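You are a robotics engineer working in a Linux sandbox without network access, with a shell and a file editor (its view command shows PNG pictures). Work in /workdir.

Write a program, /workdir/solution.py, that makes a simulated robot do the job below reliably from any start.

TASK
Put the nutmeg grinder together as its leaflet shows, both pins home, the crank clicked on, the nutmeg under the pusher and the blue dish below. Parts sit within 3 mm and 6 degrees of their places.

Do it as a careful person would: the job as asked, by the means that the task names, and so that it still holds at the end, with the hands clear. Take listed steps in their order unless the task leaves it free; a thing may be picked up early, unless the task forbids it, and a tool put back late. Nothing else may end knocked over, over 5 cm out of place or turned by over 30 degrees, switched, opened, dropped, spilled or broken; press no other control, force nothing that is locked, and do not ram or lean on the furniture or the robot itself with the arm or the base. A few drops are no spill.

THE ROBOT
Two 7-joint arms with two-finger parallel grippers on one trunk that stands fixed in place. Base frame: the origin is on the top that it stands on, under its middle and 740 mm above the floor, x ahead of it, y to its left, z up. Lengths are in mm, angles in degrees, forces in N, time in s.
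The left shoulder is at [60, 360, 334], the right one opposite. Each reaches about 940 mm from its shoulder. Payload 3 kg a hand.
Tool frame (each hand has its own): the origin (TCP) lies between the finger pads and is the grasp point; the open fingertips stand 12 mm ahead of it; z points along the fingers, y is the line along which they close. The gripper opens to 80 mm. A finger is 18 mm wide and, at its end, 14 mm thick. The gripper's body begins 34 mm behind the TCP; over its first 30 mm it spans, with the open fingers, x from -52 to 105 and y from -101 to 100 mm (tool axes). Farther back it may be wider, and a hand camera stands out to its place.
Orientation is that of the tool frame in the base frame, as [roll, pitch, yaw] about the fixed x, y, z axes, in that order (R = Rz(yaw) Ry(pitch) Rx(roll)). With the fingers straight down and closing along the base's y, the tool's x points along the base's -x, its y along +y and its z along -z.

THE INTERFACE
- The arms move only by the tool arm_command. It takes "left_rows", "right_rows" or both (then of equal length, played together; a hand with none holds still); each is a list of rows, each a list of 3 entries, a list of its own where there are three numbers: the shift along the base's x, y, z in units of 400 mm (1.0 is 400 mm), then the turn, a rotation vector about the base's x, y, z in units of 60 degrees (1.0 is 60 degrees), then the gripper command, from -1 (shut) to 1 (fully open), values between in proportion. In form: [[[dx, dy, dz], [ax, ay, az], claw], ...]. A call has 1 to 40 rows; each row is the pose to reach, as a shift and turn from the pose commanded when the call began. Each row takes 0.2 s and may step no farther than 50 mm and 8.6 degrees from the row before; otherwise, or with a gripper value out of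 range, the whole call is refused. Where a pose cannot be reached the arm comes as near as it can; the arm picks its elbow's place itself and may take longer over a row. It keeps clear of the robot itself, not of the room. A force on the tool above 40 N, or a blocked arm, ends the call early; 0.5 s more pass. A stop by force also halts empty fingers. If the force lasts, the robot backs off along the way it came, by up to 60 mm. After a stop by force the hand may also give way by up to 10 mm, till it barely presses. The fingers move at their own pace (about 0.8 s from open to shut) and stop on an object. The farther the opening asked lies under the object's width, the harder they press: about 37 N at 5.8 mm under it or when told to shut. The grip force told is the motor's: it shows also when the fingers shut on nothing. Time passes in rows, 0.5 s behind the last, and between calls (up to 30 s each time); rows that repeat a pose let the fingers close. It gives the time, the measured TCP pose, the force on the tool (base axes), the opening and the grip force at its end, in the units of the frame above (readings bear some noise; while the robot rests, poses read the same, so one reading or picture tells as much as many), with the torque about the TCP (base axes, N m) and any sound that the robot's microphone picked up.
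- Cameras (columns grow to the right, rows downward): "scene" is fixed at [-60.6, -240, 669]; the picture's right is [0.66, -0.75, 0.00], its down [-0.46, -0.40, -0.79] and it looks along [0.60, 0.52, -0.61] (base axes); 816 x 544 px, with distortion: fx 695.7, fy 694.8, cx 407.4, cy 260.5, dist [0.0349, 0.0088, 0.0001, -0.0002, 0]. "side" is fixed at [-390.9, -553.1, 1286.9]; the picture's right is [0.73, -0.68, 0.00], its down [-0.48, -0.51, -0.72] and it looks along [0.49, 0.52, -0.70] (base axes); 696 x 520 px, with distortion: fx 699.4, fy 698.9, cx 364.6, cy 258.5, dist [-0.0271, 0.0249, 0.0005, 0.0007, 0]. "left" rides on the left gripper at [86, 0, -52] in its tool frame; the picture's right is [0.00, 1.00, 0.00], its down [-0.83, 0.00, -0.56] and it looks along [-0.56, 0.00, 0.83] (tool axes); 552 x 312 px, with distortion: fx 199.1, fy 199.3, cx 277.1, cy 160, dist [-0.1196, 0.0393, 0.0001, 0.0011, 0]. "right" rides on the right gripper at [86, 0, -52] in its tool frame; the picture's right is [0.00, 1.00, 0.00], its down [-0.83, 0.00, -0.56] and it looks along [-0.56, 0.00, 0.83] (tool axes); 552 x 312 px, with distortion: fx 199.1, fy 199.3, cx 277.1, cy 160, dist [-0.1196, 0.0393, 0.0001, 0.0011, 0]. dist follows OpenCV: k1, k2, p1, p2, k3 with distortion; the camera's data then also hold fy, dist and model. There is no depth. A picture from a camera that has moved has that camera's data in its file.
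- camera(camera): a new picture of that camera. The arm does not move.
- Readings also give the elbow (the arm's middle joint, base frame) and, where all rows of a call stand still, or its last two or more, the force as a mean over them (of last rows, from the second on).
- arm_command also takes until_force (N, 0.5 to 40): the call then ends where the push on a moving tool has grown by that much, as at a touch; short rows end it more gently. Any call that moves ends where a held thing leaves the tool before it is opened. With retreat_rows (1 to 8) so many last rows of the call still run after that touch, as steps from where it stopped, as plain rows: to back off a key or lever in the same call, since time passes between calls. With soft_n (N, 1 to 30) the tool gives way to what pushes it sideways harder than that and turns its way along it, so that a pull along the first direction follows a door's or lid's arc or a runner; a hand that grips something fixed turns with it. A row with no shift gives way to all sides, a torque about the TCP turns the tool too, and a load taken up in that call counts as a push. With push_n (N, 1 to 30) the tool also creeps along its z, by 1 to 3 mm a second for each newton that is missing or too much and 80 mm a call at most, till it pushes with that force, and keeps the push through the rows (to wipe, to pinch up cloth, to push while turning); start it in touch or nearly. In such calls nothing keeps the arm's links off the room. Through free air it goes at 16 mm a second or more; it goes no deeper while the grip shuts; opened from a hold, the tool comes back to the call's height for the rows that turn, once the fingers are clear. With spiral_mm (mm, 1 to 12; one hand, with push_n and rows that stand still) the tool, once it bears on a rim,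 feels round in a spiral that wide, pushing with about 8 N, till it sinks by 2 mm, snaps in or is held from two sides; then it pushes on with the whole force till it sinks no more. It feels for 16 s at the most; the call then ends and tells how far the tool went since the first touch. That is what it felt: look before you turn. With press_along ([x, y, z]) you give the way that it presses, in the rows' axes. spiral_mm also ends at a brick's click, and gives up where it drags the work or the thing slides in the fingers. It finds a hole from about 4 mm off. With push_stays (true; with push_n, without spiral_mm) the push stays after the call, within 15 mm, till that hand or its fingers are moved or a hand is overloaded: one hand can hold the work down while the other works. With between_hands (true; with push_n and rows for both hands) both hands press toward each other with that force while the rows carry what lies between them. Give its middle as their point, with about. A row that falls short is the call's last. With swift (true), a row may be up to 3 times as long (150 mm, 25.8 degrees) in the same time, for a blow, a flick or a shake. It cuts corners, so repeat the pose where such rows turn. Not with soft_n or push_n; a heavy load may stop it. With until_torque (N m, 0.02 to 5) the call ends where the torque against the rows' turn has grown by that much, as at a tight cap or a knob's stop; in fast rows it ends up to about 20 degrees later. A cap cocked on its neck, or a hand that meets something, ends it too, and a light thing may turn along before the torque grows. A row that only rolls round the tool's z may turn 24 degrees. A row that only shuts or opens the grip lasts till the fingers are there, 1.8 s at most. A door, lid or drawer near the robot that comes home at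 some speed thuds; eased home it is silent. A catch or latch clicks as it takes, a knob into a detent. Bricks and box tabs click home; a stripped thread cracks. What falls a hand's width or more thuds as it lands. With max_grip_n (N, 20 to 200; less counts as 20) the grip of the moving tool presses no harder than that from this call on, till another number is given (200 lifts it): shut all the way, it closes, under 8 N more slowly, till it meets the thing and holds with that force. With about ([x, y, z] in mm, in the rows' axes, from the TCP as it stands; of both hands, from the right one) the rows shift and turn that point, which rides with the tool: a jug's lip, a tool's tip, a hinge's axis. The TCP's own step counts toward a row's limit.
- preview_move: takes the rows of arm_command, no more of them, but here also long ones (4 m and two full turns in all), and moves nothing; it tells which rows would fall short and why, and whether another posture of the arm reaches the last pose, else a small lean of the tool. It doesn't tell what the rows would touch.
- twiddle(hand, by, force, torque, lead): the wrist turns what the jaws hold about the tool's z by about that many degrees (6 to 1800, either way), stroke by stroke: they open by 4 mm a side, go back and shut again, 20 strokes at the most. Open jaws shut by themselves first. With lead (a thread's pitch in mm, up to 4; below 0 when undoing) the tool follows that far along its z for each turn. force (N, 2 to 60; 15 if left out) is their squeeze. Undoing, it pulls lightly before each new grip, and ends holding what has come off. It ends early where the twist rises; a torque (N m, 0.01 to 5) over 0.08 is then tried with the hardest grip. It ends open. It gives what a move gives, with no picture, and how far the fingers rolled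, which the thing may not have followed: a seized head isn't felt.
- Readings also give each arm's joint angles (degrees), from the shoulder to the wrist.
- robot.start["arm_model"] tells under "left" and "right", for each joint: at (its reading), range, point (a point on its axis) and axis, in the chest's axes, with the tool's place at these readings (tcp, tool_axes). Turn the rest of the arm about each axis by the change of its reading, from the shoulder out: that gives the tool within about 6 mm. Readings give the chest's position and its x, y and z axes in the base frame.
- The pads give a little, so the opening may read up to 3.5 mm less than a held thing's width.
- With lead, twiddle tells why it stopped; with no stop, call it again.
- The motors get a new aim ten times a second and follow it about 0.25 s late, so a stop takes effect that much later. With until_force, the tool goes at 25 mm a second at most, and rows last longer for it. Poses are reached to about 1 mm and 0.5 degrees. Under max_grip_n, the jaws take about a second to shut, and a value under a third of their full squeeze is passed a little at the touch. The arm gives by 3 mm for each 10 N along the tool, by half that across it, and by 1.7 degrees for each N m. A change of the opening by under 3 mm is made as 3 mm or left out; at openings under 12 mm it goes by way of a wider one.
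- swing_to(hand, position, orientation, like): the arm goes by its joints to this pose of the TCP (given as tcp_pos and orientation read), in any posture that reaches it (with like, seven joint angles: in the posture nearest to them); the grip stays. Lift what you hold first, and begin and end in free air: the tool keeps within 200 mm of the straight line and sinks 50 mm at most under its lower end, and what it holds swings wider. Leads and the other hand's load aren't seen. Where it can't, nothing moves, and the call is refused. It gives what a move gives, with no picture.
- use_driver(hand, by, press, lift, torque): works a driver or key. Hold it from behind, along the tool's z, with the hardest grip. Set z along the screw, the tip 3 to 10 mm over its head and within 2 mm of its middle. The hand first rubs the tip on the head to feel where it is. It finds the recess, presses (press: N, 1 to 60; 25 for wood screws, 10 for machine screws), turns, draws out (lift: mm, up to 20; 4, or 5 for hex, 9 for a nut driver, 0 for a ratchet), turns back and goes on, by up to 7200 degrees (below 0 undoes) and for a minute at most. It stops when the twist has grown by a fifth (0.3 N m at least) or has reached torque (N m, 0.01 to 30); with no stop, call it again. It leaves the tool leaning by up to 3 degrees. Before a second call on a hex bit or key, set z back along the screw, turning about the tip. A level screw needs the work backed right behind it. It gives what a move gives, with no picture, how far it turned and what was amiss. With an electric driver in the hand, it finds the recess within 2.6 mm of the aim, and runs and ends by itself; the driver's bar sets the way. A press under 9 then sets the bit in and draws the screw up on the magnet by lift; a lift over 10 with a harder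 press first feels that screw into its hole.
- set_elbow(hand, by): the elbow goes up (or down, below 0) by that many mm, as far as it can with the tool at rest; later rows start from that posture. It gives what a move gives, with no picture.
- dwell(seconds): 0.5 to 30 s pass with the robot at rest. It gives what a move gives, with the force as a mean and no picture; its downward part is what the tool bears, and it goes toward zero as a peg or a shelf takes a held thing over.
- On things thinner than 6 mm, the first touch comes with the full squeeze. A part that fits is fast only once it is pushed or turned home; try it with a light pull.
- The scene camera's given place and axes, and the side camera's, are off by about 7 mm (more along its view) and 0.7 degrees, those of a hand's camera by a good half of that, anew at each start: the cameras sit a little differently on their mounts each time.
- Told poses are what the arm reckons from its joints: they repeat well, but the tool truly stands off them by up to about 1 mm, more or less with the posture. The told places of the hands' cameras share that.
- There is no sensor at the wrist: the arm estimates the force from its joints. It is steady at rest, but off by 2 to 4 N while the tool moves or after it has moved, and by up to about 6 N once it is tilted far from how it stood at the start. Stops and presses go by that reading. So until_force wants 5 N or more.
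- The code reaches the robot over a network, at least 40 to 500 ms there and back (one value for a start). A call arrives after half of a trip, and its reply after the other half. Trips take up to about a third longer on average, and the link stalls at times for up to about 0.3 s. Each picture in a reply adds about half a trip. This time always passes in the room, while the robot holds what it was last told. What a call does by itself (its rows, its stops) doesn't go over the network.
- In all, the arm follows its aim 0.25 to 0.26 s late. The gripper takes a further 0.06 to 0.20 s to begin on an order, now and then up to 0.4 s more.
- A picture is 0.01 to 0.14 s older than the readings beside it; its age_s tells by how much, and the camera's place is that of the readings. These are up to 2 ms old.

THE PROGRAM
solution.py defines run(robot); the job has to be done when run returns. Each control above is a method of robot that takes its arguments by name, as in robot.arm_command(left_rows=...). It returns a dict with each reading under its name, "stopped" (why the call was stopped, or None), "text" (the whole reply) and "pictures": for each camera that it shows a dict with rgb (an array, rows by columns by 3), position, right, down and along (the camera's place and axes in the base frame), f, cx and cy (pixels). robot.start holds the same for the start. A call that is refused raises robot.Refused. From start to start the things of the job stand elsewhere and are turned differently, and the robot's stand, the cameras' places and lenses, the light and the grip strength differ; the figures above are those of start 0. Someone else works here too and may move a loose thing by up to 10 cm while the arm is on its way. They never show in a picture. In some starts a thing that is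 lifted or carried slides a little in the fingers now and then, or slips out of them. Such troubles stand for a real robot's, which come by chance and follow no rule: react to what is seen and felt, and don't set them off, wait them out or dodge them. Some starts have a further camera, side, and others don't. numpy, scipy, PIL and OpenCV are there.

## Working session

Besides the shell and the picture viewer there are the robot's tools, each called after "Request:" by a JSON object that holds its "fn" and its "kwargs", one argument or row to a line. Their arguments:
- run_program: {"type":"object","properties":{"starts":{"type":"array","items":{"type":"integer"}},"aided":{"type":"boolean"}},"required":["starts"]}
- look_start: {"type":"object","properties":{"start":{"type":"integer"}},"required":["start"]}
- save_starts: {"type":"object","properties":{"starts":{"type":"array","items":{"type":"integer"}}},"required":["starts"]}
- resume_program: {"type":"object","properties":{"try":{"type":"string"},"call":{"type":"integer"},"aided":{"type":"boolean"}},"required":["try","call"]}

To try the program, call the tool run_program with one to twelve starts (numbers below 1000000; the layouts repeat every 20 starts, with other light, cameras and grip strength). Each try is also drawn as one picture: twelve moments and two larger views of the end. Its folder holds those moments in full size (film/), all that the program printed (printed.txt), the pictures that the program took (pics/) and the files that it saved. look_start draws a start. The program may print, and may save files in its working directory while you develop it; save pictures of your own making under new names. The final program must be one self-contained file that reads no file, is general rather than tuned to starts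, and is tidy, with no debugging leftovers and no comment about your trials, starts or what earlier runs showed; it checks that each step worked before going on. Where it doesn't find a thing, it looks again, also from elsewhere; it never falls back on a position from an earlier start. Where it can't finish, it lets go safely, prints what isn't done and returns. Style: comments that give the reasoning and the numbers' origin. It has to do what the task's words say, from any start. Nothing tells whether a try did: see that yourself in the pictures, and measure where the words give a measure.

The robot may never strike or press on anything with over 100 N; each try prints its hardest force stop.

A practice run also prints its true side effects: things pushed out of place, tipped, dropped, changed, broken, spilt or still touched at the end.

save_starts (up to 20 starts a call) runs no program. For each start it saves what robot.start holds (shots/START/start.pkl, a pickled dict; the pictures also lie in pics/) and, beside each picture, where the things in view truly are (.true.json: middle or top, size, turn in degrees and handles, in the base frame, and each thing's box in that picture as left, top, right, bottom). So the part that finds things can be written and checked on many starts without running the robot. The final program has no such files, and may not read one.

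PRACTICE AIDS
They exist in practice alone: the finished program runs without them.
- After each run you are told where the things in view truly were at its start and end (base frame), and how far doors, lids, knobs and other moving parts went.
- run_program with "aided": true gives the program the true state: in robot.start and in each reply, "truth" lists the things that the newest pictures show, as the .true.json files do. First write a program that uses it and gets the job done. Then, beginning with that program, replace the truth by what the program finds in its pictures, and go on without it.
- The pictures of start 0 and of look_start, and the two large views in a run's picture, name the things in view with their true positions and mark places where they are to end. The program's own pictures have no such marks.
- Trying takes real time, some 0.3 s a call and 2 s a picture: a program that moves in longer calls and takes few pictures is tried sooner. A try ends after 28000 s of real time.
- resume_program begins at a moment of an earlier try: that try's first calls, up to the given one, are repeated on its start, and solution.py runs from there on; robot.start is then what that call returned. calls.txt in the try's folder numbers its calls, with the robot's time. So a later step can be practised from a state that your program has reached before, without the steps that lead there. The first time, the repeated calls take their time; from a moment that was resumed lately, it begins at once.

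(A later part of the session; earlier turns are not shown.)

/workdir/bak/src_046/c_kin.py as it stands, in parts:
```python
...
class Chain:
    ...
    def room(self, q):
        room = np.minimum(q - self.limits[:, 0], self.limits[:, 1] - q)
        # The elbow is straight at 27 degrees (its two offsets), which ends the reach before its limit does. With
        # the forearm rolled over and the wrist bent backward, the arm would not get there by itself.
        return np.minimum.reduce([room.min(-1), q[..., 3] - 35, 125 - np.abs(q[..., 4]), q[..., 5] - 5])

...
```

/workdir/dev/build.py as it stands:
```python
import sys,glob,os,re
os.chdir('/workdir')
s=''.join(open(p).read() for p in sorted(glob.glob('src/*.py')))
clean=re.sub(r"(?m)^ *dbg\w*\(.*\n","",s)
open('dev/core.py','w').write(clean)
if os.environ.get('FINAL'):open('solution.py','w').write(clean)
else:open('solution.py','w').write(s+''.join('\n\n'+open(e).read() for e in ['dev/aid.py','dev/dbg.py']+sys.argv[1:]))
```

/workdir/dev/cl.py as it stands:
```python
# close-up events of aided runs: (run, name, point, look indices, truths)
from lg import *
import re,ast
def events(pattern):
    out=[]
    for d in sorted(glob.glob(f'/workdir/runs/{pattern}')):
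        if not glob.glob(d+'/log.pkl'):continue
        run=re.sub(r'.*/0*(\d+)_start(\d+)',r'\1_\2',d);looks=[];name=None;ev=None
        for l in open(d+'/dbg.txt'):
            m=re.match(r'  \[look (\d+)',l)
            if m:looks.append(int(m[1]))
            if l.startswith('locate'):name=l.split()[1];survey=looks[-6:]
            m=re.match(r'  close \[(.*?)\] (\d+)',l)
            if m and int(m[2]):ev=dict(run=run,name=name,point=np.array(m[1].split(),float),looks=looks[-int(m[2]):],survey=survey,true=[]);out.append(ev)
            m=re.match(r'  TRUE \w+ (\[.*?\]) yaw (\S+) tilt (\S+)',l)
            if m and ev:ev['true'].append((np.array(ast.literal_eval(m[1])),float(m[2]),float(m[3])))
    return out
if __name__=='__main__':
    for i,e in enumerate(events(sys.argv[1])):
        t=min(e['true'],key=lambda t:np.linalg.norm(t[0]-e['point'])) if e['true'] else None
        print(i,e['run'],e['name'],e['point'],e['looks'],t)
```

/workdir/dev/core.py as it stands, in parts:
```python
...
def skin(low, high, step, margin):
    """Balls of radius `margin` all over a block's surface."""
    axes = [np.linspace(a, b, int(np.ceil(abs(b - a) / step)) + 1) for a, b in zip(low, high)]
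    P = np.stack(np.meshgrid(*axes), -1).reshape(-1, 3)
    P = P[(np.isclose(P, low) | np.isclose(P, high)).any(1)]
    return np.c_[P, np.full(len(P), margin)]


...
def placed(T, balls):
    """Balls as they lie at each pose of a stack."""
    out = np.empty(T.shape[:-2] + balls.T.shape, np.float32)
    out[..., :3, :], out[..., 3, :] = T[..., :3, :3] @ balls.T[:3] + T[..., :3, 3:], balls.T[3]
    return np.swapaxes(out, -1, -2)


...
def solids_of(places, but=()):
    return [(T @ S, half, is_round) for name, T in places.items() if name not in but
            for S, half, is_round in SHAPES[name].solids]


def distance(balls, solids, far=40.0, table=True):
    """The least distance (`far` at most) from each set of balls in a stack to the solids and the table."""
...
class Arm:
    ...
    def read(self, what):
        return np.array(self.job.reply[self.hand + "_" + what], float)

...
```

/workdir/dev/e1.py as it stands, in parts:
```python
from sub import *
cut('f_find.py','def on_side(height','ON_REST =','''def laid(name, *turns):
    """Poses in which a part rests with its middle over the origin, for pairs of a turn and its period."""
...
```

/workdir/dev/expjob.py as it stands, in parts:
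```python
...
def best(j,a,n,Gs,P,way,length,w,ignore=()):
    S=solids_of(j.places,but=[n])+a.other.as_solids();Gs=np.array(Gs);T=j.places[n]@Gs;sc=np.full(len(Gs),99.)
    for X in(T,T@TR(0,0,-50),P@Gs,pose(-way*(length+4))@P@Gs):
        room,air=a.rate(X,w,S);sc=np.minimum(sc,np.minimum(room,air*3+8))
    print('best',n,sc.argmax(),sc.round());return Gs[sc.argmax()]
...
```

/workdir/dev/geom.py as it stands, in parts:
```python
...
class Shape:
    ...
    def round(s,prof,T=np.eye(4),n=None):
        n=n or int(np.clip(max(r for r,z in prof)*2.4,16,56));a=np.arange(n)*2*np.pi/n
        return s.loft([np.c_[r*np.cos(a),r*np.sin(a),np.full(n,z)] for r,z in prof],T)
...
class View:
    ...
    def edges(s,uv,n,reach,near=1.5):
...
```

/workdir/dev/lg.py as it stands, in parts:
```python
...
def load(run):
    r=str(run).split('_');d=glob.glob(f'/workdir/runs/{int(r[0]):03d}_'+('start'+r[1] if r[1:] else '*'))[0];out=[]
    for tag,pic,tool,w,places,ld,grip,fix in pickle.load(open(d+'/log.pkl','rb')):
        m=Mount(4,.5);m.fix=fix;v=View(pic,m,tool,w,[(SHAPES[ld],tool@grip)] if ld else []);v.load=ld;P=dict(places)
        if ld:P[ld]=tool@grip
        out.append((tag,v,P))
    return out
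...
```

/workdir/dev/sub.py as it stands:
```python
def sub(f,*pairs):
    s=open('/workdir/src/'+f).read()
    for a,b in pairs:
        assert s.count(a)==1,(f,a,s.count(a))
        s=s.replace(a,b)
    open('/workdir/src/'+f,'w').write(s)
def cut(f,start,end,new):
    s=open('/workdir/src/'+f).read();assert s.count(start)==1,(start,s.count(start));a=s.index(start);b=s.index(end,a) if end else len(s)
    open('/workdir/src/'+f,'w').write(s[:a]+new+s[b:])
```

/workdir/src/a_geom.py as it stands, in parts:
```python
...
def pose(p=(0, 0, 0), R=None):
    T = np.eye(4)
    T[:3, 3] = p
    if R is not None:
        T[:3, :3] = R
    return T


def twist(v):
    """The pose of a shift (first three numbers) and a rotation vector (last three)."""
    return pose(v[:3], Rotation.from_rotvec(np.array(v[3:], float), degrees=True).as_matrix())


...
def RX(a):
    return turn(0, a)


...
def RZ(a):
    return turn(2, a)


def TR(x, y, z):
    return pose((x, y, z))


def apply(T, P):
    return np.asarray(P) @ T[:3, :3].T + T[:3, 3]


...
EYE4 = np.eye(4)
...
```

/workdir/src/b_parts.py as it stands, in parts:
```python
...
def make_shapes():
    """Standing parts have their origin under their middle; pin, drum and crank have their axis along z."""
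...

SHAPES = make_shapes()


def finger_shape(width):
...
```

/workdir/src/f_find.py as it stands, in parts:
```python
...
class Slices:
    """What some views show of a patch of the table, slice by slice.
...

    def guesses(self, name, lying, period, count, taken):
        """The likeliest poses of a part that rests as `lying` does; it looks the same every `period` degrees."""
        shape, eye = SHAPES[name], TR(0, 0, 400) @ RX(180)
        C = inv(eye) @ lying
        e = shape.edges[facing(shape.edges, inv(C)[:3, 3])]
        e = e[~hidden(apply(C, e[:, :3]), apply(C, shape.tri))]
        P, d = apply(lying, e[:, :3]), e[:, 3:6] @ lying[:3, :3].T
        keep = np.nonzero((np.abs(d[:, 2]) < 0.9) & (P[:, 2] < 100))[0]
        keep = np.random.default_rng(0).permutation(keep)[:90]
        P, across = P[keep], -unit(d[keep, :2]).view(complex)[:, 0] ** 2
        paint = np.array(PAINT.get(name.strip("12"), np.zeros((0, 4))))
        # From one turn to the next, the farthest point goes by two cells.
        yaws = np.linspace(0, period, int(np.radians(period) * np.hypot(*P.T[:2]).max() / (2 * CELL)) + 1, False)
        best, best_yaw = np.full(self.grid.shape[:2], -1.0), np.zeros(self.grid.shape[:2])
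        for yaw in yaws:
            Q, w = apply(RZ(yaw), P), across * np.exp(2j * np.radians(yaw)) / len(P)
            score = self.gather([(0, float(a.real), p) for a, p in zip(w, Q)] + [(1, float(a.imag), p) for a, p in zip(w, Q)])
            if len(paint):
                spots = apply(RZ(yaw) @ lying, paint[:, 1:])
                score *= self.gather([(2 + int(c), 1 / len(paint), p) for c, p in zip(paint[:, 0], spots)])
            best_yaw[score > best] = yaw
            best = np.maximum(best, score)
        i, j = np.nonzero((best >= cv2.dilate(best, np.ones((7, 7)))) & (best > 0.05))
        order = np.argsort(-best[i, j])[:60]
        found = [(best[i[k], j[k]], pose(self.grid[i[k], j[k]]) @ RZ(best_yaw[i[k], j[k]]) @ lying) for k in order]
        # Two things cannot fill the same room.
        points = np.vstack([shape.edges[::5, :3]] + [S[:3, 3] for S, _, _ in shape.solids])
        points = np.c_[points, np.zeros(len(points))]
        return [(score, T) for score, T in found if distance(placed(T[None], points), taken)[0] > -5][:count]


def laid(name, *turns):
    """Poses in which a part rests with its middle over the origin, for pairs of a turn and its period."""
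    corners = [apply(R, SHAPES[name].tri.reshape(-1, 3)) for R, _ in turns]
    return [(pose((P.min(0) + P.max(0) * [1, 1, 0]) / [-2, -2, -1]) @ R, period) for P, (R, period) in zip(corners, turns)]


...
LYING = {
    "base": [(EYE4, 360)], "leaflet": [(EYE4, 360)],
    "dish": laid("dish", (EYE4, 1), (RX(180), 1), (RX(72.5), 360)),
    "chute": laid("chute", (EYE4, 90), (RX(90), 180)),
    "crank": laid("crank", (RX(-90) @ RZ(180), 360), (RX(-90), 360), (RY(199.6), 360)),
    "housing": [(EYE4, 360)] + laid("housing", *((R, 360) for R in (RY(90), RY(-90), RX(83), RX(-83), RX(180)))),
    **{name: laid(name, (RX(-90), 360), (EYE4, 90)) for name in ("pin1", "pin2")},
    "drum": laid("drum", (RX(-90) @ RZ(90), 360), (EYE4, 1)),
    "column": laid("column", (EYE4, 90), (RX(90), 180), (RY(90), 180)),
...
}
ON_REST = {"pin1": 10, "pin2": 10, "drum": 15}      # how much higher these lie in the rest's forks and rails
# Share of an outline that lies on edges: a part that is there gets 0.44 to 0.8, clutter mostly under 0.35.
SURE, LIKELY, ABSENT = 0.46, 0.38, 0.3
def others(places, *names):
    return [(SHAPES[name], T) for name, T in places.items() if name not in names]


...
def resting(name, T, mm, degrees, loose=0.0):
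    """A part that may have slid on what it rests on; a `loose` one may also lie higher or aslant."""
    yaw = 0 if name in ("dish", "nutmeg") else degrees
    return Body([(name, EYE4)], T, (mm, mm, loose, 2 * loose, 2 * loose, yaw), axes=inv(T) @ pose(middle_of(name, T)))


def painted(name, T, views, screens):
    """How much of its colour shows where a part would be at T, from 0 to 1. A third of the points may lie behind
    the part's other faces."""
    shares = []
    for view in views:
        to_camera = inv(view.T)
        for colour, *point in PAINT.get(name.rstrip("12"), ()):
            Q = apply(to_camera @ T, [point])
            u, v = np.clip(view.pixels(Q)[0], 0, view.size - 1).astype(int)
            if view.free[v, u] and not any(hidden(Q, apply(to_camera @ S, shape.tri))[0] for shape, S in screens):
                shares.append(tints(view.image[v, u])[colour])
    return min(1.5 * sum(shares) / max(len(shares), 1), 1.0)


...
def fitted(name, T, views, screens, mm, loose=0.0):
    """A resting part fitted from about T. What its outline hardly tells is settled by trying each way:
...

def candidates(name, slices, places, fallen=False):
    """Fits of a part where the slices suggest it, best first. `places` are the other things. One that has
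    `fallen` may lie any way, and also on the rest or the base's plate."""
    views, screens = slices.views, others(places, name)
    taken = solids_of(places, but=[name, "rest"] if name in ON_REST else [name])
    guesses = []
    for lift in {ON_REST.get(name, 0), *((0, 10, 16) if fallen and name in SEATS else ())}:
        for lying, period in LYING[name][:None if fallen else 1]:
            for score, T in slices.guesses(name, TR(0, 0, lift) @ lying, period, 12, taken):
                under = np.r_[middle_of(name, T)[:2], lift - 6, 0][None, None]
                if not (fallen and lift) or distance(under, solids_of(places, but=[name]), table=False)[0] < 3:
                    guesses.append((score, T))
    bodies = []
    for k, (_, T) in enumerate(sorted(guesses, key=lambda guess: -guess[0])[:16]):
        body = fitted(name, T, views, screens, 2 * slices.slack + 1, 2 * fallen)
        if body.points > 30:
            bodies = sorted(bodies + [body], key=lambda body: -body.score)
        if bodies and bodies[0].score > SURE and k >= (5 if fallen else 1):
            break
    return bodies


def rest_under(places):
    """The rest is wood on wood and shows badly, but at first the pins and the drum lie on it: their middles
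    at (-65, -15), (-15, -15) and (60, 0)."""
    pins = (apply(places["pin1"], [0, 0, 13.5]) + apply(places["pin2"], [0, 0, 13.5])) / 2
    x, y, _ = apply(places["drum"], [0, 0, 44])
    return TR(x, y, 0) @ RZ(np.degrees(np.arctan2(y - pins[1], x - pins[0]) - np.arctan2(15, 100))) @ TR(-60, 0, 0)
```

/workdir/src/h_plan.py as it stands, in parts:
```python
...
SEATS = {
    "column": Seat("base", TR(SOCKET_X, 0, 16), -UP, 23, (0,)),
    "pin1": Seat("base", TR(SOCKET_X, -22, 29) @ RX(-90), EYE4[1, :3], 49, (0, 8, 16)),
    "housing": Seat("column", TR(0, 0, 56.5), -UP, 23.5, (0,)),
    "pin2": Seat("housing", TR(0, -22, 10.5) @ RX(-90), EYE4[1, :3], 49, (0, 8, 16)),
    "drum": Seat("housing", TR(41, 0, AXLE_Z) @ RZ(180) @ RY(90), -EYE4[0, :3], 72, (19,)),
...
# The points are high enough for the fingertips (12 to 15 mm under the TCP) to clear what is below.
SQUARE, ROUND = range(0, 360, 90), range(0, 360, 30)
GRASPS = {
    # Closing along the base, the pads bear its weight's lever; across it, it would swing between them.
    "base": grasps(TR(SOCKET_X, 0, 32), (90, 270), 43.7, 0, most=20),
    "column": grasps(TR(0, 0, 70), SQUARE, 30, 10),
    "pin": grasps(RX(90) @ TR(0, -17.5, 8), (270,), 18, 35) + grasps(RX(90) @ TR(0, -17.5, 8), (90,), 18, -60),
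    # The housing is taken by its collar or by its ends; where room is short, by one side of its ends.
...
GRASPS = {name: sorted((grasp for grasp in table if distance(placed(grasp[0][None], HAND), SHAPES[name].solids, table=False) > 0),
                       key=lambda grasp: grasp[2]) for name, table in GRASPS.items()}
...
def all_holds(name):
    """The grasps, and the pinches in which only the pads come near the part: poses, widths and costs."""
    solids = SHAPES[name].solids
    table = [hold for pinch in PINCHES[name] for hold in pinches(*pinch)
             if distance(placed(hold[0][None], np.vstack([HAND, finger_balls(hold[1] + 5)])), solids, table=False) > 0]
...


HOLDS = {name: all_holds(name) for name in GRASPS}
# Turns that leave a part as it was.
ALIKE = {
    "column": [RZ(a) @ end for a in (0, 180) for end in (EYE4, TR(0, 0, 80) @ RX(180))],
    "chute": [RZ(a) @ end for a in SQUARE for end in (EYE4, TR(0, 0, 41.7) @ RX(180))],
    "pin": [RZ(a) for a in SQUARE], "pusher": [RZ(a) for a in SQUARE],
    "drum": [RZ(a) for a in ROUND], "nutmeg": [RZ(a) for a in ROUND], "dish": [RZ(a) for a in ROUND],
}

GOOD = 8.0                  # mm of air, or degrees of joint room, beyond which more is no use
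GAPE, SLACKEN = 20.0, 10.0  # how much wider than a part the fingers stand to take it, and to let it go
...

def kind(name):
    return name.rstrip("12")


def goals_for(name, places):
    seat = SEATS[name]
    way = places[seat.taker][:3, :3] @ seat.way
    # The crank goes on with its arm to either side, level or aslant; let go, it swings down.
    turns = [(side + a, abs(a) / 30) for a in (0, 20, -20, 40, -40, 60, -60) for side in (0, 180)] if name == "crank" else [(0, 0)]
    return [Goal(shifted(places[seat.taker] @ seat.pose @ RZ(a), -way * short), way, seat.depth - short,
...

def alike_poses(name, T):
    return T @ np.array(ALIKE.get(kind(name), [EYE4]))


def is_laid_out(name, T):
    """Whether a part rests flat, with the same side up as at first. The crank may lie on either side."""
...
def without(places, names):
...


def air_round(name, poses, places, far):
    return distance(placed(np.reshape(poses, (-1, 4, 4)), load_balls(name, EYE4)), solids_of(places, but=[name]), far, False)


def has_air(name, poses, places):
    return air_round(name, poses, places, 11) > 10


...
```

View /workdir/pics/b.png

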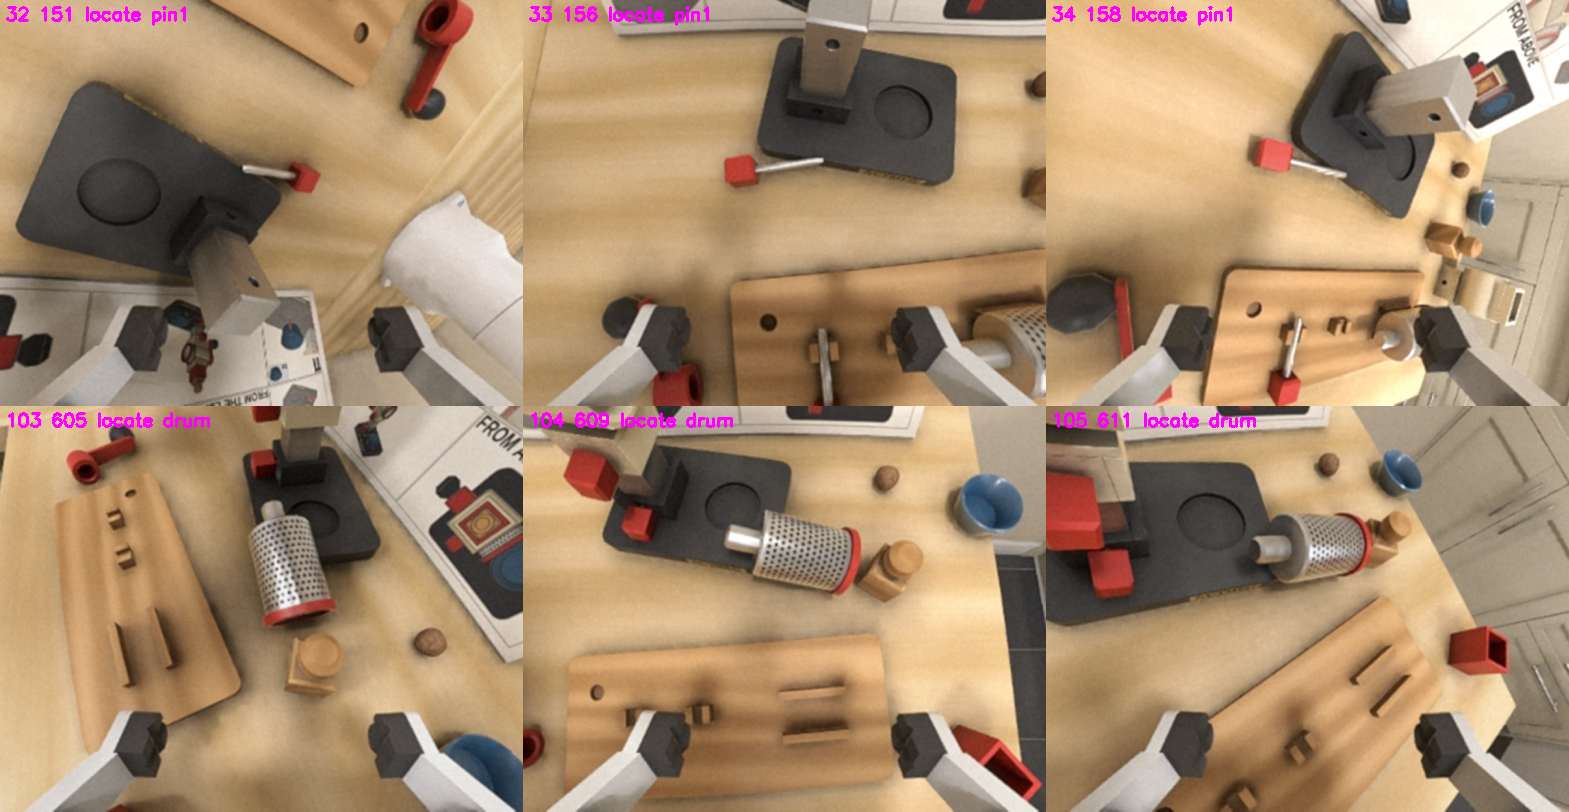

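View /workdir/pics/a.png

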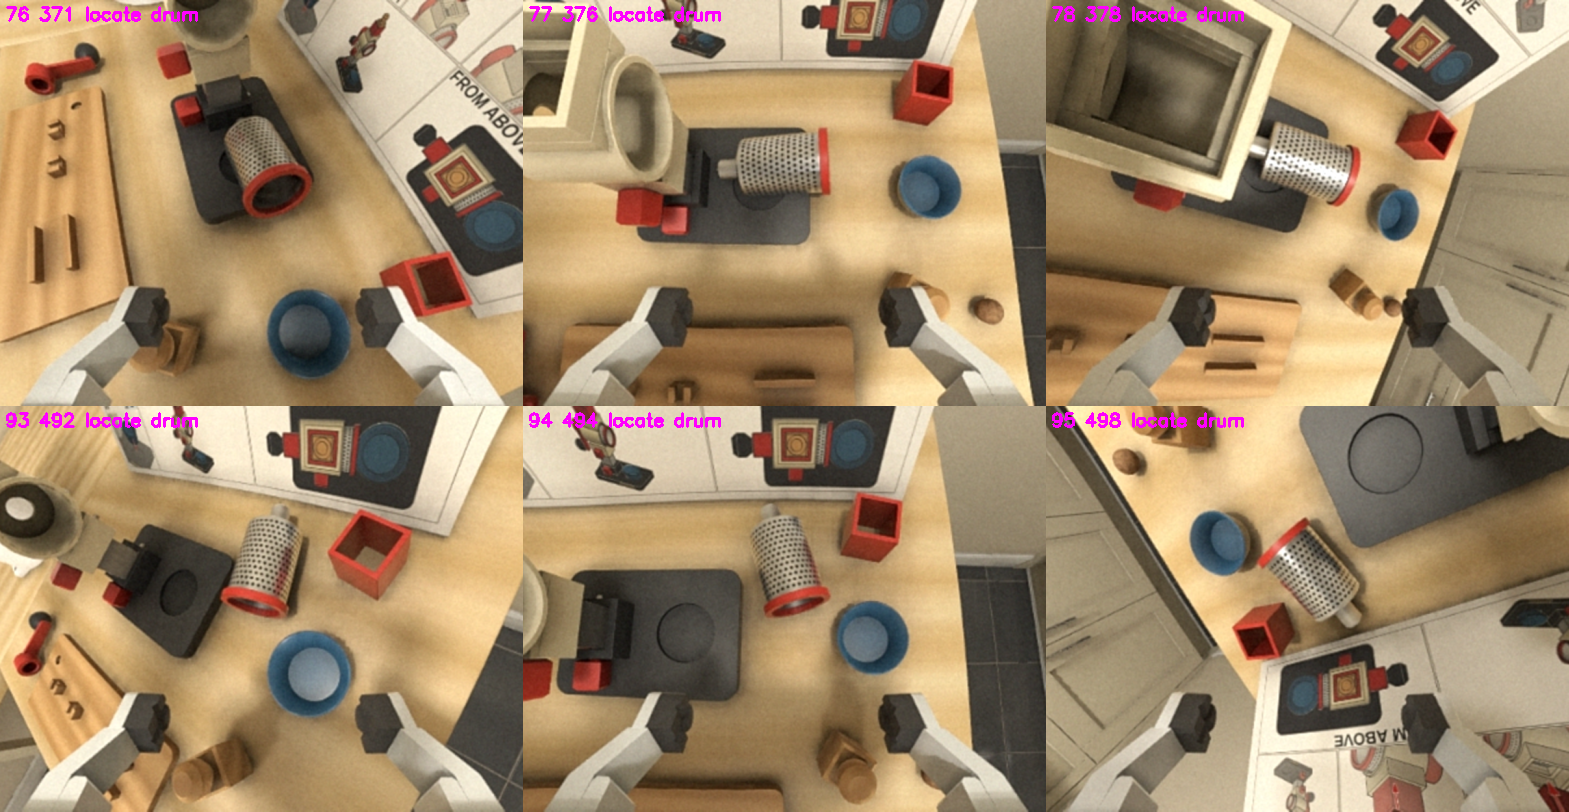

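```bash
cd /workdir/dev; export OMP_NUM_THREADS=1 OPENBLAS_NUM_THREADS=1; cat > e2.py <<'E'
from sub import *
s=open('/workdir/src/h_plan.py').read()
a=s.index('# Turns that leave a part as it was.');b=s.index('GOOD = 8.0')
alike=s[a:b];s=s[:a]+s[b:]
s=s.replace('''def kind(name):
    return name.rstrip("12")


''','').replace('SQUARE, ROUND = range(0, 360, 90), range(0, 360, 30)\n','').replace('''def alike_poses(name, T):
    return T @ np.array(ALIKE.get(kind(name), [EYE4]))


''','').replace("HOLDS = {name: all_holds(name) for name in GRASPS}\n","HOLDS = {name: all_holds(name) for name in GRASPS}\n\n")
open('/workdir/src/h_plan.py','w').write(s)
sub('b_parts.py',('''SHAPES = make_shapes()

''','''SHAPES = make_shapes()
SQUARE, ROUND = range(0, 360, 90), range(0, 360, 30)
'''+alike+'''
def kind(name):
    return name.rstrip("12")


def alike_poses(name, T):
    return T @ np.array(ALIKE.get(kind(name), [EYE4]))

'''))
sub('f_find.py',
('PAINT.get(name.strip("12"),','PAINT.get(kind(name),'),('PAINT.get(name.rstrip("12"),','PAINT.get(kind(name),'),
('laid("drum", (RX(-90) @ RZ(90), 360)','laid("drum", (RX(-92.5) @ RZ(90), 360)'),
('''ON_REST = {"pin1": 10, "pin2": 10, "drum": 15}      # how much higher these lie in the rest's forks and rails
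''','''# At first these lie in the rest's forks and rails.
ON_REST = {"pin": TR(0, -13.5, 19) @ RX(-90), "drum": TR(0, -44, 39) @ RX(-90) @ RZ(90)}
'''),
('''    def guesses(self, name, lying, period, count, taken):''','''    def guesses(self, name, lying, period):'''),
('''        found = [(best[i[k], j[k]], pose(self.grid[i[k], j[k]]) @ RZ(best_yaw[i[k], j[k]]) @ lying) for k in order]
        # Two things cannot fill the same room.
        points = np.vstack([shape.edges[::5, :3]] + [S[:3, 3] for S, _, _ in shape.solids])
        points = np.c_[points, np.zeros(len(points))]
        return [(score, T) for score, T in found if distance(placed(T[None], points), taken)[0] > -5][:count]
''','''        return [(best[i[k], j[k]], pose(self.grid[i[k], j[k]]) @ RZ(best_yaw[i[k], j[k]]) @ lying) for k in order]
'''),
('''    yaw = 0 if name in ("dish", "nutmeg") else degrees
''','''    yaw = 0 if name in ("dish", "nutmeg") and T[2, 2] > 0.99 else degrees
'''))
cut('f_find.py','def candidates(','def rest_under','''def flat_poses(name, fallen):
    """How a part lies as it is laid out. One that has `fallen` may lie on any side, also on the rest or the base."""
    first = (ON_REST.get(kind(name), LYING[name][0][0]), LYING[name][0][1])
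    return [first] + [(TR(0, 0, lift) @ lying, period) for lying, period in LYING[name] * fallen for lift in (0, 10, 16)][first[0] is LYING[name][0][0]:]


def leaning_poses(name):
    """How a part may lean on an edge, in steps of about 13 degrees."""
    turns = [lying for lying, _ in LYING[name]]
    for tilt, step in ((13, 90), (26, 45)) * (name != "nutmeg"):
        for R in (RX(tilt) @ RZ(a) @ lying for a in range(0, 360, step) for lying, _ in LYING[name]):
            if (alike_poses(name, R)[:, 2, :3] @ np.array(turns)[:, 2, :3].T).max() < np.cos(np.radians(9)):
                turns.append(R)
    return [(TR(0, 0, lift) @ lying, 360) for lying, _ in laid(name, *((R, 0) for R in turns[len(LYING[name]):])) for lift in (0, 11)]


def could_rest(name, T, places, leaning):
    """Two things cannot fill the same room; and what leans, or lies above the table, has another thing under it."""
    shape = SHAPES[name]
    points = np.vstack([shape.edges[::5, :3]] + [apply(S, skin(-half / 2, half / 2, 10, 0)[:, :3]) for S, half, _ in shape.solids])
    points = placed(T[None], np.c_[points, np.zeros(len(points))])
    if "rest" not in places and kind(name) in ON_REST or name not in SEATS:
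        return distance(points, solids_of(places, but=[name, "rest"]))[0] > -5
    return (distance(points, solids_of(places, but=[name, "rest"] if kind(name) in ON_REST else [name]))[0] > -5
            and (distance(points, solids_of(places, but=[name]), table=False)[0] < 6 or not (leaning or points[..., 2].min() > 6)))


def candidates(name, slices, places, poses, leaning=False):
    """Fits of a part where the slices suggest it in one of these poses, best first. `places` are the other things."""
    guesses = sorted((guess for lying, period in poses for guess in slices.guesses(name, lying, period)), key=lambda guess: -guess[0])
    bodies = []
    for k, T in enumerate(islice((T for _, T in guesses if could_rest(name, T, places, leaning)), 16)):
        body = fitted(name, T, slices.views, others(places, name), 2 * slices.slack + 1, 4 * leaning)
        if body.points > 30 and could_rest(name, body.T, places, leaning):
            bodies = sorted(bodies + [body], key=lambda body: -body.score)
        if bodies and bodies[0].score > SURE and k >= (5 if len(poses) > 1 else 1):
            break
    return bodies


''')
E
python3 e2.py; cd ..; python3 dev/build.py; cd dev; cat > t51.py <<'E'
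from cl import *
import time
MID={'pin':(0,0,13.5),'column':(0,0,40),'housing':(-2,0,46.5),'drum':(0,0,44),'chute':(0,0,21),'nutmeg':(0,0,11),'pusher':(0,0,30),'dish':(0,0,12),'base':(0,0,20),'crank':(28,0,-2)}
def show(name,b):return f"{b.score:.2f} {apply(b.T,MID[kind(name)]).round(0)} t{np.degrees(np.arccos(b.T[2,2].clip(-1,1))):.0f}"
if __name__=='__main__':
  E=events(sys.argv[1]);cache={}
  for i in map(int,sys.argv[2:]):
    e=E[i];name=e['name']
    if e['run'] not in cache:cache={e['run']:load(e['run'])}
    L=cache[e['run']];V=[L[k][1] for k in e['looks']];P=without(L[e['looks'][-1]][2],[name])
    for v in V:v.mount=V[0].mount
    S=Slices(V,e['point'][:2]-120,e['point'][:2]+120,1.5);t=time.time()
    a=candidates(name,S,P,flat_poses(name,True));t1=time.time();lp=leaning_poses(name);b=candidates(name,S,P,lp,True)
    print(i,e['run'],name,[(t[0].tolist(),t[2]) for t in e['true']],f'\n   flat {t1-t:.0f}s',[show(name,x) for x in a[:3]],f'\n   lean {len(lp)} {time.time()-t1:.0f}s',[show(name,x) for x in b[:3]],flush=True)
E
(python3 t51.py '056_*' 2 4 5 6 7 9 10 11 12 13 > o1.txt 2>&1 & python3 t51.py '056_*' 42 43 44 46 49 50 52 54 55 56 58 > o2.txt 2>&1; wait); cat o1.txt o2.txt
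```

```text
2 56_23 column [([300.0, 409.0, 15.0], 90.0)] 
   flat 1s ['0.48 [300. 410.  15.] t90', '0.32 [299. 410.  15.] t90', '0.26 [294. 423.  15.] t90'] 
   lean 36 5s ['0.20 [366. 311.  25.] t89', '0.19 [367. 312.  29.] t90', '0.18 [383. 315.  16.] t91']
4 56_26 pin1 [([401.0, 238.0, 19.0], 90.0), ([482.0, 159.0, 19.0], 90.0)] 
   flat 1s ['0.41 [482. 159.  19.] t90', '0.41 [482. 159.  19.] t90', '0.30 [482. 156.   9.] t90'] 
   lean 30 3s ['0.40 [400. 238.  19.] t90', '0.32 [481. 160.  11.] t89', '0.32 [399. 238.  19.] t89']
5 56_30 pin1 [([412.0, 190.0, 19.0], 90.0), ([377.0, 336.0, 14.0], 98.0)] 
   flat 1s ['0.35 [328. 331.   9.] t90', '0.33 [378. 335.  19.] t90', '0.33 [378. 335.  19.] t90'] 
   lean 30 3s ['0.44 [377. 337.  10.] t87', '0.37 [377. 337.  14.] t87', '0.34 [378. 335.  18.] t73']
6 56_30 pin2 [([337.0, 270.0, 9.0], 90.0), ([411.0, 385.0, 29.0], 92.0)] 
   flat 1s ['0.48 [338. 272.   9.] t90', '0.30 [365. 311.   9.] t90', '0.26 [370. 282.   9.] t90'] 
   lean 30 3s ['0.29 [395. 340.  46.] t27', '0.27 [371. 280.   9.] t89', '0.26 [354. 318.  10.] t90']
7 56_30 drum [([524.0, 333.0, 36.0], 75.0)] 
   flat 1s ['0.34 [529. 337.  24.] t92', '0.30 [523. 331.  40.] t93'] 
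   lean 18 2s ['0.47 [521. 330.  32.] t75', '0.41 [522. 333.  35.] t78', '0.38 [520. 328.  37.] t66']
9 56_30 crank [([305.0, 218.0, 14.0], 90.0)] 
   flat 1s ['0.55 [305. 219.  14.] t90', '0.29 [303. 219.  14.] t90', '0.24 [259. 243.  14.] t90'] 
   lean 72 8s ['0.28 [317. 248.  16.] t75', '0.25 [317. 239.  18.] t110', '0.24 [316. 253.  20.] t89']
10 56_31 pin1 [([202.0, 238.0, 9.0], 90.0), ([468.0, 67.0, 19.0], 90.0)] 
   flat 1s ['0.50 [467.  67.  19.] t90', '0.47 [467.  67.  19.] t90', '0.31 [465.  65.   9.] t90'] 
   lean 30 3s ['0.35 [466.  66.   7.] t97', '0.24 [434.  44.  16.] t117', '0.22 [467.  72.  16.] t117']
11 56_32 nutmeg [([580.0, -1368.0, -729.0], 128.0)] 
   flat 1s ['0.28 [551. 224.  27.] t0', '0.26 [594. 224.  21.] t0', '0.26 [475. 232.  27.] t0'] 
   lean 0 0s []
12 56_32 nutmeg [([580.0, -1368.0, -729.0], 128.0)] 
   flat 1s ['0.36 [469. 241.  11.] t0', '0.35 [418. 240.  11.] t0', '0.30 [371. 249.  11.] t0'] 
   lean 0 0s []
13 56_32 pusher [([582.0, 362.0, 30.0], 0.0)] 
   flat 1s ['0.55 [583. 363.  30.] t0', '0.22 [471. 311.  30.] t0', '0.22 [584. 361.  14.] t90'] 
   lean 30 3s ['0.31 [464. 313.  17.] t90', '0.29 [479. 313.  19.] t89', '0.28 [472. 314.  35.] t26']
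42 56_33 column [([292.0, 243.0, 15.0], 90.0)] 
   flat 1s ['0.26 [403. 304.  56.] t0', '0.24 [300. 248.  25.] t90', '0.24 [368. 289.  31.] t90'] 
   lean 36 5s ['0.32 [404. 190.  20.] t92', '0.27 [296. 248.  31.] t88', '0.27 [297. 241.  27.] t72']
43 56_33 crank [([181.0, 121.0, 14.0], 90.0)] 
   flat 1s ['0.56 [180. 121.  14.] t90', '0.30 [242.  72.  14.] t90', '0.29 [170.  87.  14.] t90'] 
   lean 72 8s []
44 56_33 nutmeg [([306.0, 210.0, 11.0], 62.0)] 
   flat 0s ['0.62 [306. 211.  11.] t0', '0.36 [307. 207.  21.] t0', '0.30 [305. 206.  27.] t0'] 
   lean 0 0s []
46 56_34 column [([381.0, 326.0, 15.0], 90.0)] 
   flat 1s ['0.59 [381. 326.  15.] t90', '0.54 [381. 326.  15.] t90', '0.37 [383. 325.  25.] t90'] 
   lean 36 5s ['0.40 [379. 326.  18.] t90', '0.37 [380. 326.  19.] t90', '0.30 [381. 326.  22.] t78']
49 56_36 pin1 [([362.0, 136.0, 19.0], 90.0), ([366.0, 272.0, 16.0], 102.0)] 
   flat 1s ['0.47 [362. 136.  19.] t90', '0.44 [362. 135.  19.] t90', '0.34 [358. 139.   9.] t90'] 
   lean 30 3s ['0.30 [392. 229.   8.] t94', '0.28 [362. 140.  24.] t79', '0.25 [335. 109.  10.] t88']
50 56_37 pin1 [([390.0, 150.0, 19.0], 90.0), ([482.0, 116.0, 19.0], 90.0)] 
   flat 1s ['0.46 [483. 116.  19.] t90', '0.40 [483. 116.  19.] t90', '0.36 [391. 149.  19.] t90'] 
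   lean 30 3s ['0.36 [388. 150.  14.] t100', '0.33 [484. 113.  11.] t100', '0.33 [387. 152.   9.] t89']
52 56_39 column [([412.0, 393.0, 56.0], 0.0)] 
   flat 1s ['0.32 [376.  75.  15.] t90', '0.28 [348. 131.  15.] t90', '0.27 [224. 133.  15.] t90'] 
   lean 36 5s ['0.35 [351. 135.  17.] t88', '0.32 [351. 134.  20.] t88', '0.27 [331. 182.  21.] t78']
54 56_39 drum [([490.0, 401.0, 37.0], 100.0)] 
   flat 1s ['0.42 [487. 398.  40.] t93', '0.35 [485. 398.  39.] t90'] 
   lean 18 3s ['0.39 [489. 403.  39.] t94', '0.34 [490. 402.  40.] t110', '0.32 [508. 400.  60.] t13']
55 56_39 drum [([555.0, 453.0, 23.0], 93.0)] 
   flat 1s ['0.59 [555. 452.  24.] t93', '0.30 [574. 374.  24.] t92', '0.25 [580. 372.  34.] t92'] 
   lean 18 2s ['0.30 [575. 375.  22.] t93', '0.27 [571. 375.  29.] t80', '0.23 [579. 372.  27.] t104']
56 56_40 column [([476.0, 377.0, 56.0], 0.0)] 
   flat 1s ['0.57 [476. 378.  56.] t0', '0.25 [569. 478.  25.] t90', '0.22 [557. 476.  25.] t90'] 
   lean 36 5s ['0.30 [471. 314.  41.] t72', '0.28 [481. 393.  53.] t26', '0.27 [481. 392.  54.] t26']
58 56_40 housing [([205.0, 252.0, 27.0], 90.0)] 
   flat 2s ['0.53 [204. 253.  27.] t90', '0.43 [202. 250.  27.] t90', '0.33 [198. 254.  27.] t83'] 
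   lean 144 20s ['0.33 [205. 250.  29.] t98', '0.30 [211. 254.  32.] t90', '0.29 [202. 254.  39.] t108']
```

```bash
cd /workdir/dev; export OMP_NUM_THREADS=1 OPENBLAS_NUM_THREADS=1; cat > e3.py <<'E'
from sub import *
cut('f_find.py','def could_rest(','def rest_under','''def could_rest(name, T, places, leaning):
    """Two things cannot fill the same room; and what leans, or lies above the table, has another thing under it."""
    shape = SHAPES[name]
    points = np.vstack([shape.edges[::5, :3]] + [S[:3, 3] + S[:3, 2] * half[2] * k for S, half, _ in shape.solids for k in (-0.5, 0, 0.5)])
    points = placed(T[None], np.c_[points, np.zeros(len(points))])
    # The forks and rails are known only roughly, and at first not at all.
    taken = solids_of(places, but=[name, "rest"] if kind(name) in ON_REST else [name])
    propped = "rest" in places and (leaning or points[..., 2].min() > 6)
    return distance(points, taken)[0] > -5 and not (propped and air_round(name, T, places, 6)[0] > 5)


def candidates(name, slices, places, poses, leaning=False):
    """Fits of a part where the slices suggest it in one of these poses, best first. `places` are the other things."""
    def ranked_with(T):
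        body = fitted(name, T, slices.views, others(places, name), 2 * slices.slack + 1, 4 * leaning)
        return sorted(bodies + [body] * (body.points > 30 and could_rest(name, body.T, places, leaning)), key=lambda body: -body.score)

    guesses = sorted((guess for lying, period in poses for guess in slices.guesses(name, lying, period)), key=lambda guess: -guess[0])
    bodies, dice = [], np.random.default_rng(0)
    for k, T in enumerate(islice((T for _, T in guesses if could_rest(name, T, places, leaning)), 16)):
        bodies = ranked_with(T)
        if bodies and bodies[0].score > SURE and k >= (5 if len(poses) > 1 else 1):
            break
    # With all six freedoms, a fit is easily caught on wrong edges, so the best one is shaken.
    for _ in range(24 * bool(leaning and bodies)):
        axes = bodies[0].axes
        bodies = ranked_with(bodies[0].T @ axes @ twist(dice.normal(size=6) * [1.5, 1.5, 2, 5, 5, 2]) @ inv(axes))
    return bodies


''')
s=open('/workdir/src/h_plan.py').read()
a=s.index('def air_round');b=s.index('def has_air')
f=s[a:b];s=s[:a]+s[b:];open('/workdir/src/h_plan.py','w').write(s)
open('/workdir/src/d_space.py','a').write('\n\n'+f.replace('far):\n','far):\n    """The air between a part, at each of some poses, and the other things."""\n',1).rstrip('\n')+'\n')
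E
python3 e3.py; cd ..; python3 dev/build.py; cd dev; sed -i 's/\[show(name,x) for x in a\[:3\]\]/[show(name,x) for x in a[:2]]/; s/\[show(name,x) for x in b\[:3\]\]/[show(name,x) for x in b[:2]],b and round(painted(name,b[0].T,V,others(P)),1)/' t51.py
(python3 t51.py '056_*' 2 4 5 6 7 8 9 10 13 15 16 > o1.txt 2>&1 & python3 t51.py '056_*' 46 49 50 52 53 54 55 58 > o2.txt 2>&1; wait); cat o1.txt o2.txt
```

```text
Traceback (most recent call last):
  File "/workdir/dev/t51.py", line 13, in <module>
    a=candidates(name,S,P,flat_poses(name,True));t1=time.time();lp=leaning_poses(name);b=candidates(name,S,P,lp,True)
                                                                                         ~~~~~~~~~~^^^^^^^^^^^^^^^^^^
  File "/workdir/dev/core.py", line 866, in candidates
    bodies = ranked_with(T)
  File "/workdir/dev/core.py", line 861, in ranked_with
    return sorted(bodies + [body] * (body.points > 30 and could_rest(name, body.T, places, leaning)), key=lambda body: -body.score)
                           ~~~~~~~^~~~~~~~~~~~~~~~~~~~~~~~~~~~~~~~~~~~~~~~~~~~~~~~~~~~~~~~~~~~~~~~~~
TypeError: can't multiply sequence by non-int of type 'numpy.bool'
Traceback (most recent call last):
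  File "/workdir/dev/t51.py", line 13, in <module>
    a=candidates(name,S,P,flat_poses(name,True));t1=time.time();lp=leaning_poses(name);b=candidates(name,S,P,lp,True)
                                                                                         ~~~~~~~~~~^^^^^^^^^^^^^^^^^^
  File "/workdir/dev/core.py", line 866, in candidates
    bodies = ranked_with(T)
  File "/workdir/dev/core.py", line 861, in ranked_with
    return sorted(bodies + [body] * (body.points > 30 and could_rest(name, body.T, places, leaning)), key=lambda body: -body.score)
                           ~~~~~~~^~~~~~~~~~~~~~~~~~~~~~~~~~~~~~~~~~~~~~~~~~~~~~~~~~~~~~~~~~~~~~~~~~
TypeError: can't multiply sequence by non-int of type 'numpy.bool'
```

```bash
cd /workdir/dev; export OMP_NUM_THREADS=1 OPENBLAS_NUM_THREADS=1; python3 - <<'E'
from sub import *
sub('f_find.py',('''        return sorted(bodies + [body] * (body.points > 30 and could_rest(name, body.T, places, leaning)), key=lambda body: -body.score)
''','''        possible = body.points > 30 and could_rest(name, body.T, places, leaning)
        return sorted(bodies + [body], key=lambda body: -body.score) if possible else bodies
'''))
E
cd ..; python3 dev/build.py; cd dev
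(python3 t51.py '056_*' 2 4 5 6 7 8 9 10 13 15 16 > o1.txt 2>&1 & python3 t51.py '056_*' 46 49 50 52 53 54 55 58 > o2.txt 2>&1; wait); cat o1.txt o2.txt
```

```text
2 56_23 column [([300.0, 409.0, 15.0], 90.0)] 
   flat 1s ['0.48 [300. 410.  15.] t90', '0.32 [299. 410.  15.] t90'] 
   lean 36 7s ['0.25 [372. 303.  21.] t84', '0.25 [371. 304.  20.] t80'] 0.0
4 56_26 pin1 [([401.0, 238.0, 19.0], 90.0), ([482.0, 159.0, 19.0], 90.0)] 
   flat 1s ['0.30 [480. 158.   9.] t90', '0.27 [480. 160.  25.] t90'] 
   lean 30 4s ['0.41 [481. 161.  13.] t90', '0.40 [481. 162.  13.] t90'] 0.0
5 56_30 pin1 [([412.0, 190.0, 19.0], 90.0), ([377.0, 336.0, 14.0], 98.0)] 
   flat 1s ['0.35 [328. 331.   9.] t90', '0.33 [378. 335.  19.] t90'] 
   lean 30 4s ['0.51 [377. 336.  14.] t81', '0.51 [377. 336.  14.] t80'] 1.0
6 56_30 pin2 [([337.0, 270.0, 9.0], 90.0), ([411.0, 385.0, 29.0], 92.0)] 
   flat 1s ['0.48 [338. 272.   9.] t90', '0.30 [365. 311.   9.] t90'] 
   lean 30 4s ['0.29 [393. 339.  46.] t28', '0.29 [395. 340.  46.] t27'] 1.0
7 56_30 drum [([524.0, 333.0, 36.0], 75.0)] 
   flat 1s ['0.34 [529. 337.  24.] t92', '0.30 [523. 331.  40.] t93'] 
   lean 18 4s ['0.47 [521. 330.  32.] t75', '0.43 [521. 332.  35.] t79'] 0.2
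8 56_30 drum [([524.0, 333.0, 36.0], 75.0)] 
   flat 1s ['0.34 [530. 337.  24.] t92', '0.30 [523. 331.  40.] t92'] 
   lean 18 4s ['0.44 [517. 330.  39.] t74', '0.42 [516. 332.  42.] t75'] 0.0
9 56_30 crank [([305.0, 218.0, 14.0], 90.0)] 
   flat 1s ['0.55 [305. 219.  14.] t90', '0.29 [303. 219.  14.] t90'] 
   lean 72 10s ['0.28 [317. 248.  16.] t75', '0.27 [317. 248.  17.] t77'] 0.8
10 56_31 pin1 [([202.0, 238.0, 9.0], 90.0), ([468.0, 67.0, 19.0], 90.0)] 
   flat 1s ['0.39 [469.  70.  25.] t90', '0.22 [467.  18.  25.] t90'] 
   lean 30 4s ['0.37 [469.  69.  23.] t85', '0.37 [469.  70.  24.] t91'] 0.0
13 56_32 pusher [([582.0, 362.0, 30.0], 0.0)] 
   flat 1s ['0.55 [583. 363.  30.] t0', '0.22 [471. 311.  30.] t0'] 
   lean 30 4s ['0.34 [462. 313.  19.] t96', '0.32 [453. 315.  20.] t97'] 0.0
15 56_32 pusher [([412.0, 381.0, 177.0], 1.0)] 
   flat 1s ['0.24 [200.  95.  14.] t90', '0.23 [215.  97.  14.] t90'] 
   lean 30 3s [] []
16 56_32 pusher [([412.0, 381.0, 177.0], 1.0)] 
   flat 1s ['0.25 [395. 338.  30.] t90', '0.21 [440. 320.  30.] t90'] 
   lean 30 5s ['0.32 [407. 329.  30.] t121', '0.31 [408. 324.  24.] t118'] 0.0
46 56_34 column [([381.0, 326.0, 15.0], 90.0)] 
   flat 1s ['0.59 [381. 326.  15.] t90', '0.54 [381. 326.  15.] t90'] 
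   lean 36 7s ['0.58 [381. 326.  15.] t90', '0.58 [381. 326.  15.] t90'] 0.0
49 56_36 pin1 [([362.0, 136.0, 19.0], 90.0), ([366.0, 272.0, 16.0], 102.0)] 
   flat 1s ['0.53 [359. 136.   9.] t90', '0.36 [362. 139.  25.] t90'] 
   lean 30 5s ['0.33 [360. 140.  13.] t94', '0.32 [357. 137.  12.] t99'] 0.0
50 56_37 pin1 [([390.0, 150.0, 19.0], 90.0), ([482.0, 116.0, 19.0], 90.0)] 
   flat 1s ['0.36 [391. 149.  19.] t90', '0.36 [391. 149.  19.] t90'] 
   lean 30 4s ['0.41 [388. 150.  19.] t90', '0.36 [388. 149.  18.] t94'] 1.0
52 56_39 column [([412.0, 393.0, 56.0], 0.0)] 
   flat 1s ['0.28 [348. 131.  15.] t90', '0.27 [372. 188.  15.] t90'] 
   lean 36 6s ['0.45 [368. 134.  17.] t88', '0.44 [364. 135.  15.] t88'] 0.0
53 56_39 column [([412.0, 393.0, 56.0], 0.0)] 
   flat 1s ['0.28 [185. 123.  15.] t90', '0.26 [192.  98.  15.] t90'] 
   lean 36 6s ['0.25 [284. 154.  29.] t67', '0.25 [285. 155.  31.] t63'] 0.0
54 56_39 drum [([490.0, 401.0, 37.0], 100.0)] 
   flat 1s ['0.42 [487. 398.  40.] t93', '0.35 [485. 398.  39.] t90'] 
   lean 18 4s ['0.50 [492. 402.  37.] t100', '0.42 [492. 402.  39.] t99'] 0.8
55 56_39 drum [([555.0, 453.0, 23.0], 93.0)] 
   flat 1s ['0.59 [555. 452.  24.] t93', '0.30 [574. 374.  24.] t92'] 
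   lean 18 4s ['0.34 [573. 378.  27.] t86', '0.32 [572. 379.  26.] t89'] 0.4
58 56_40 housing [([205.0, 252.0, 27.0], 90.0)] 
   flat 3s ['0.53 [204. 253.  27.] t90', '0.43 [202. 250.  27.] t90'] 
   lean 144 22s ['0.39 [201. 249.  26.] t91', '0.33 [199. 249.  27.] t97'] 0.0
```

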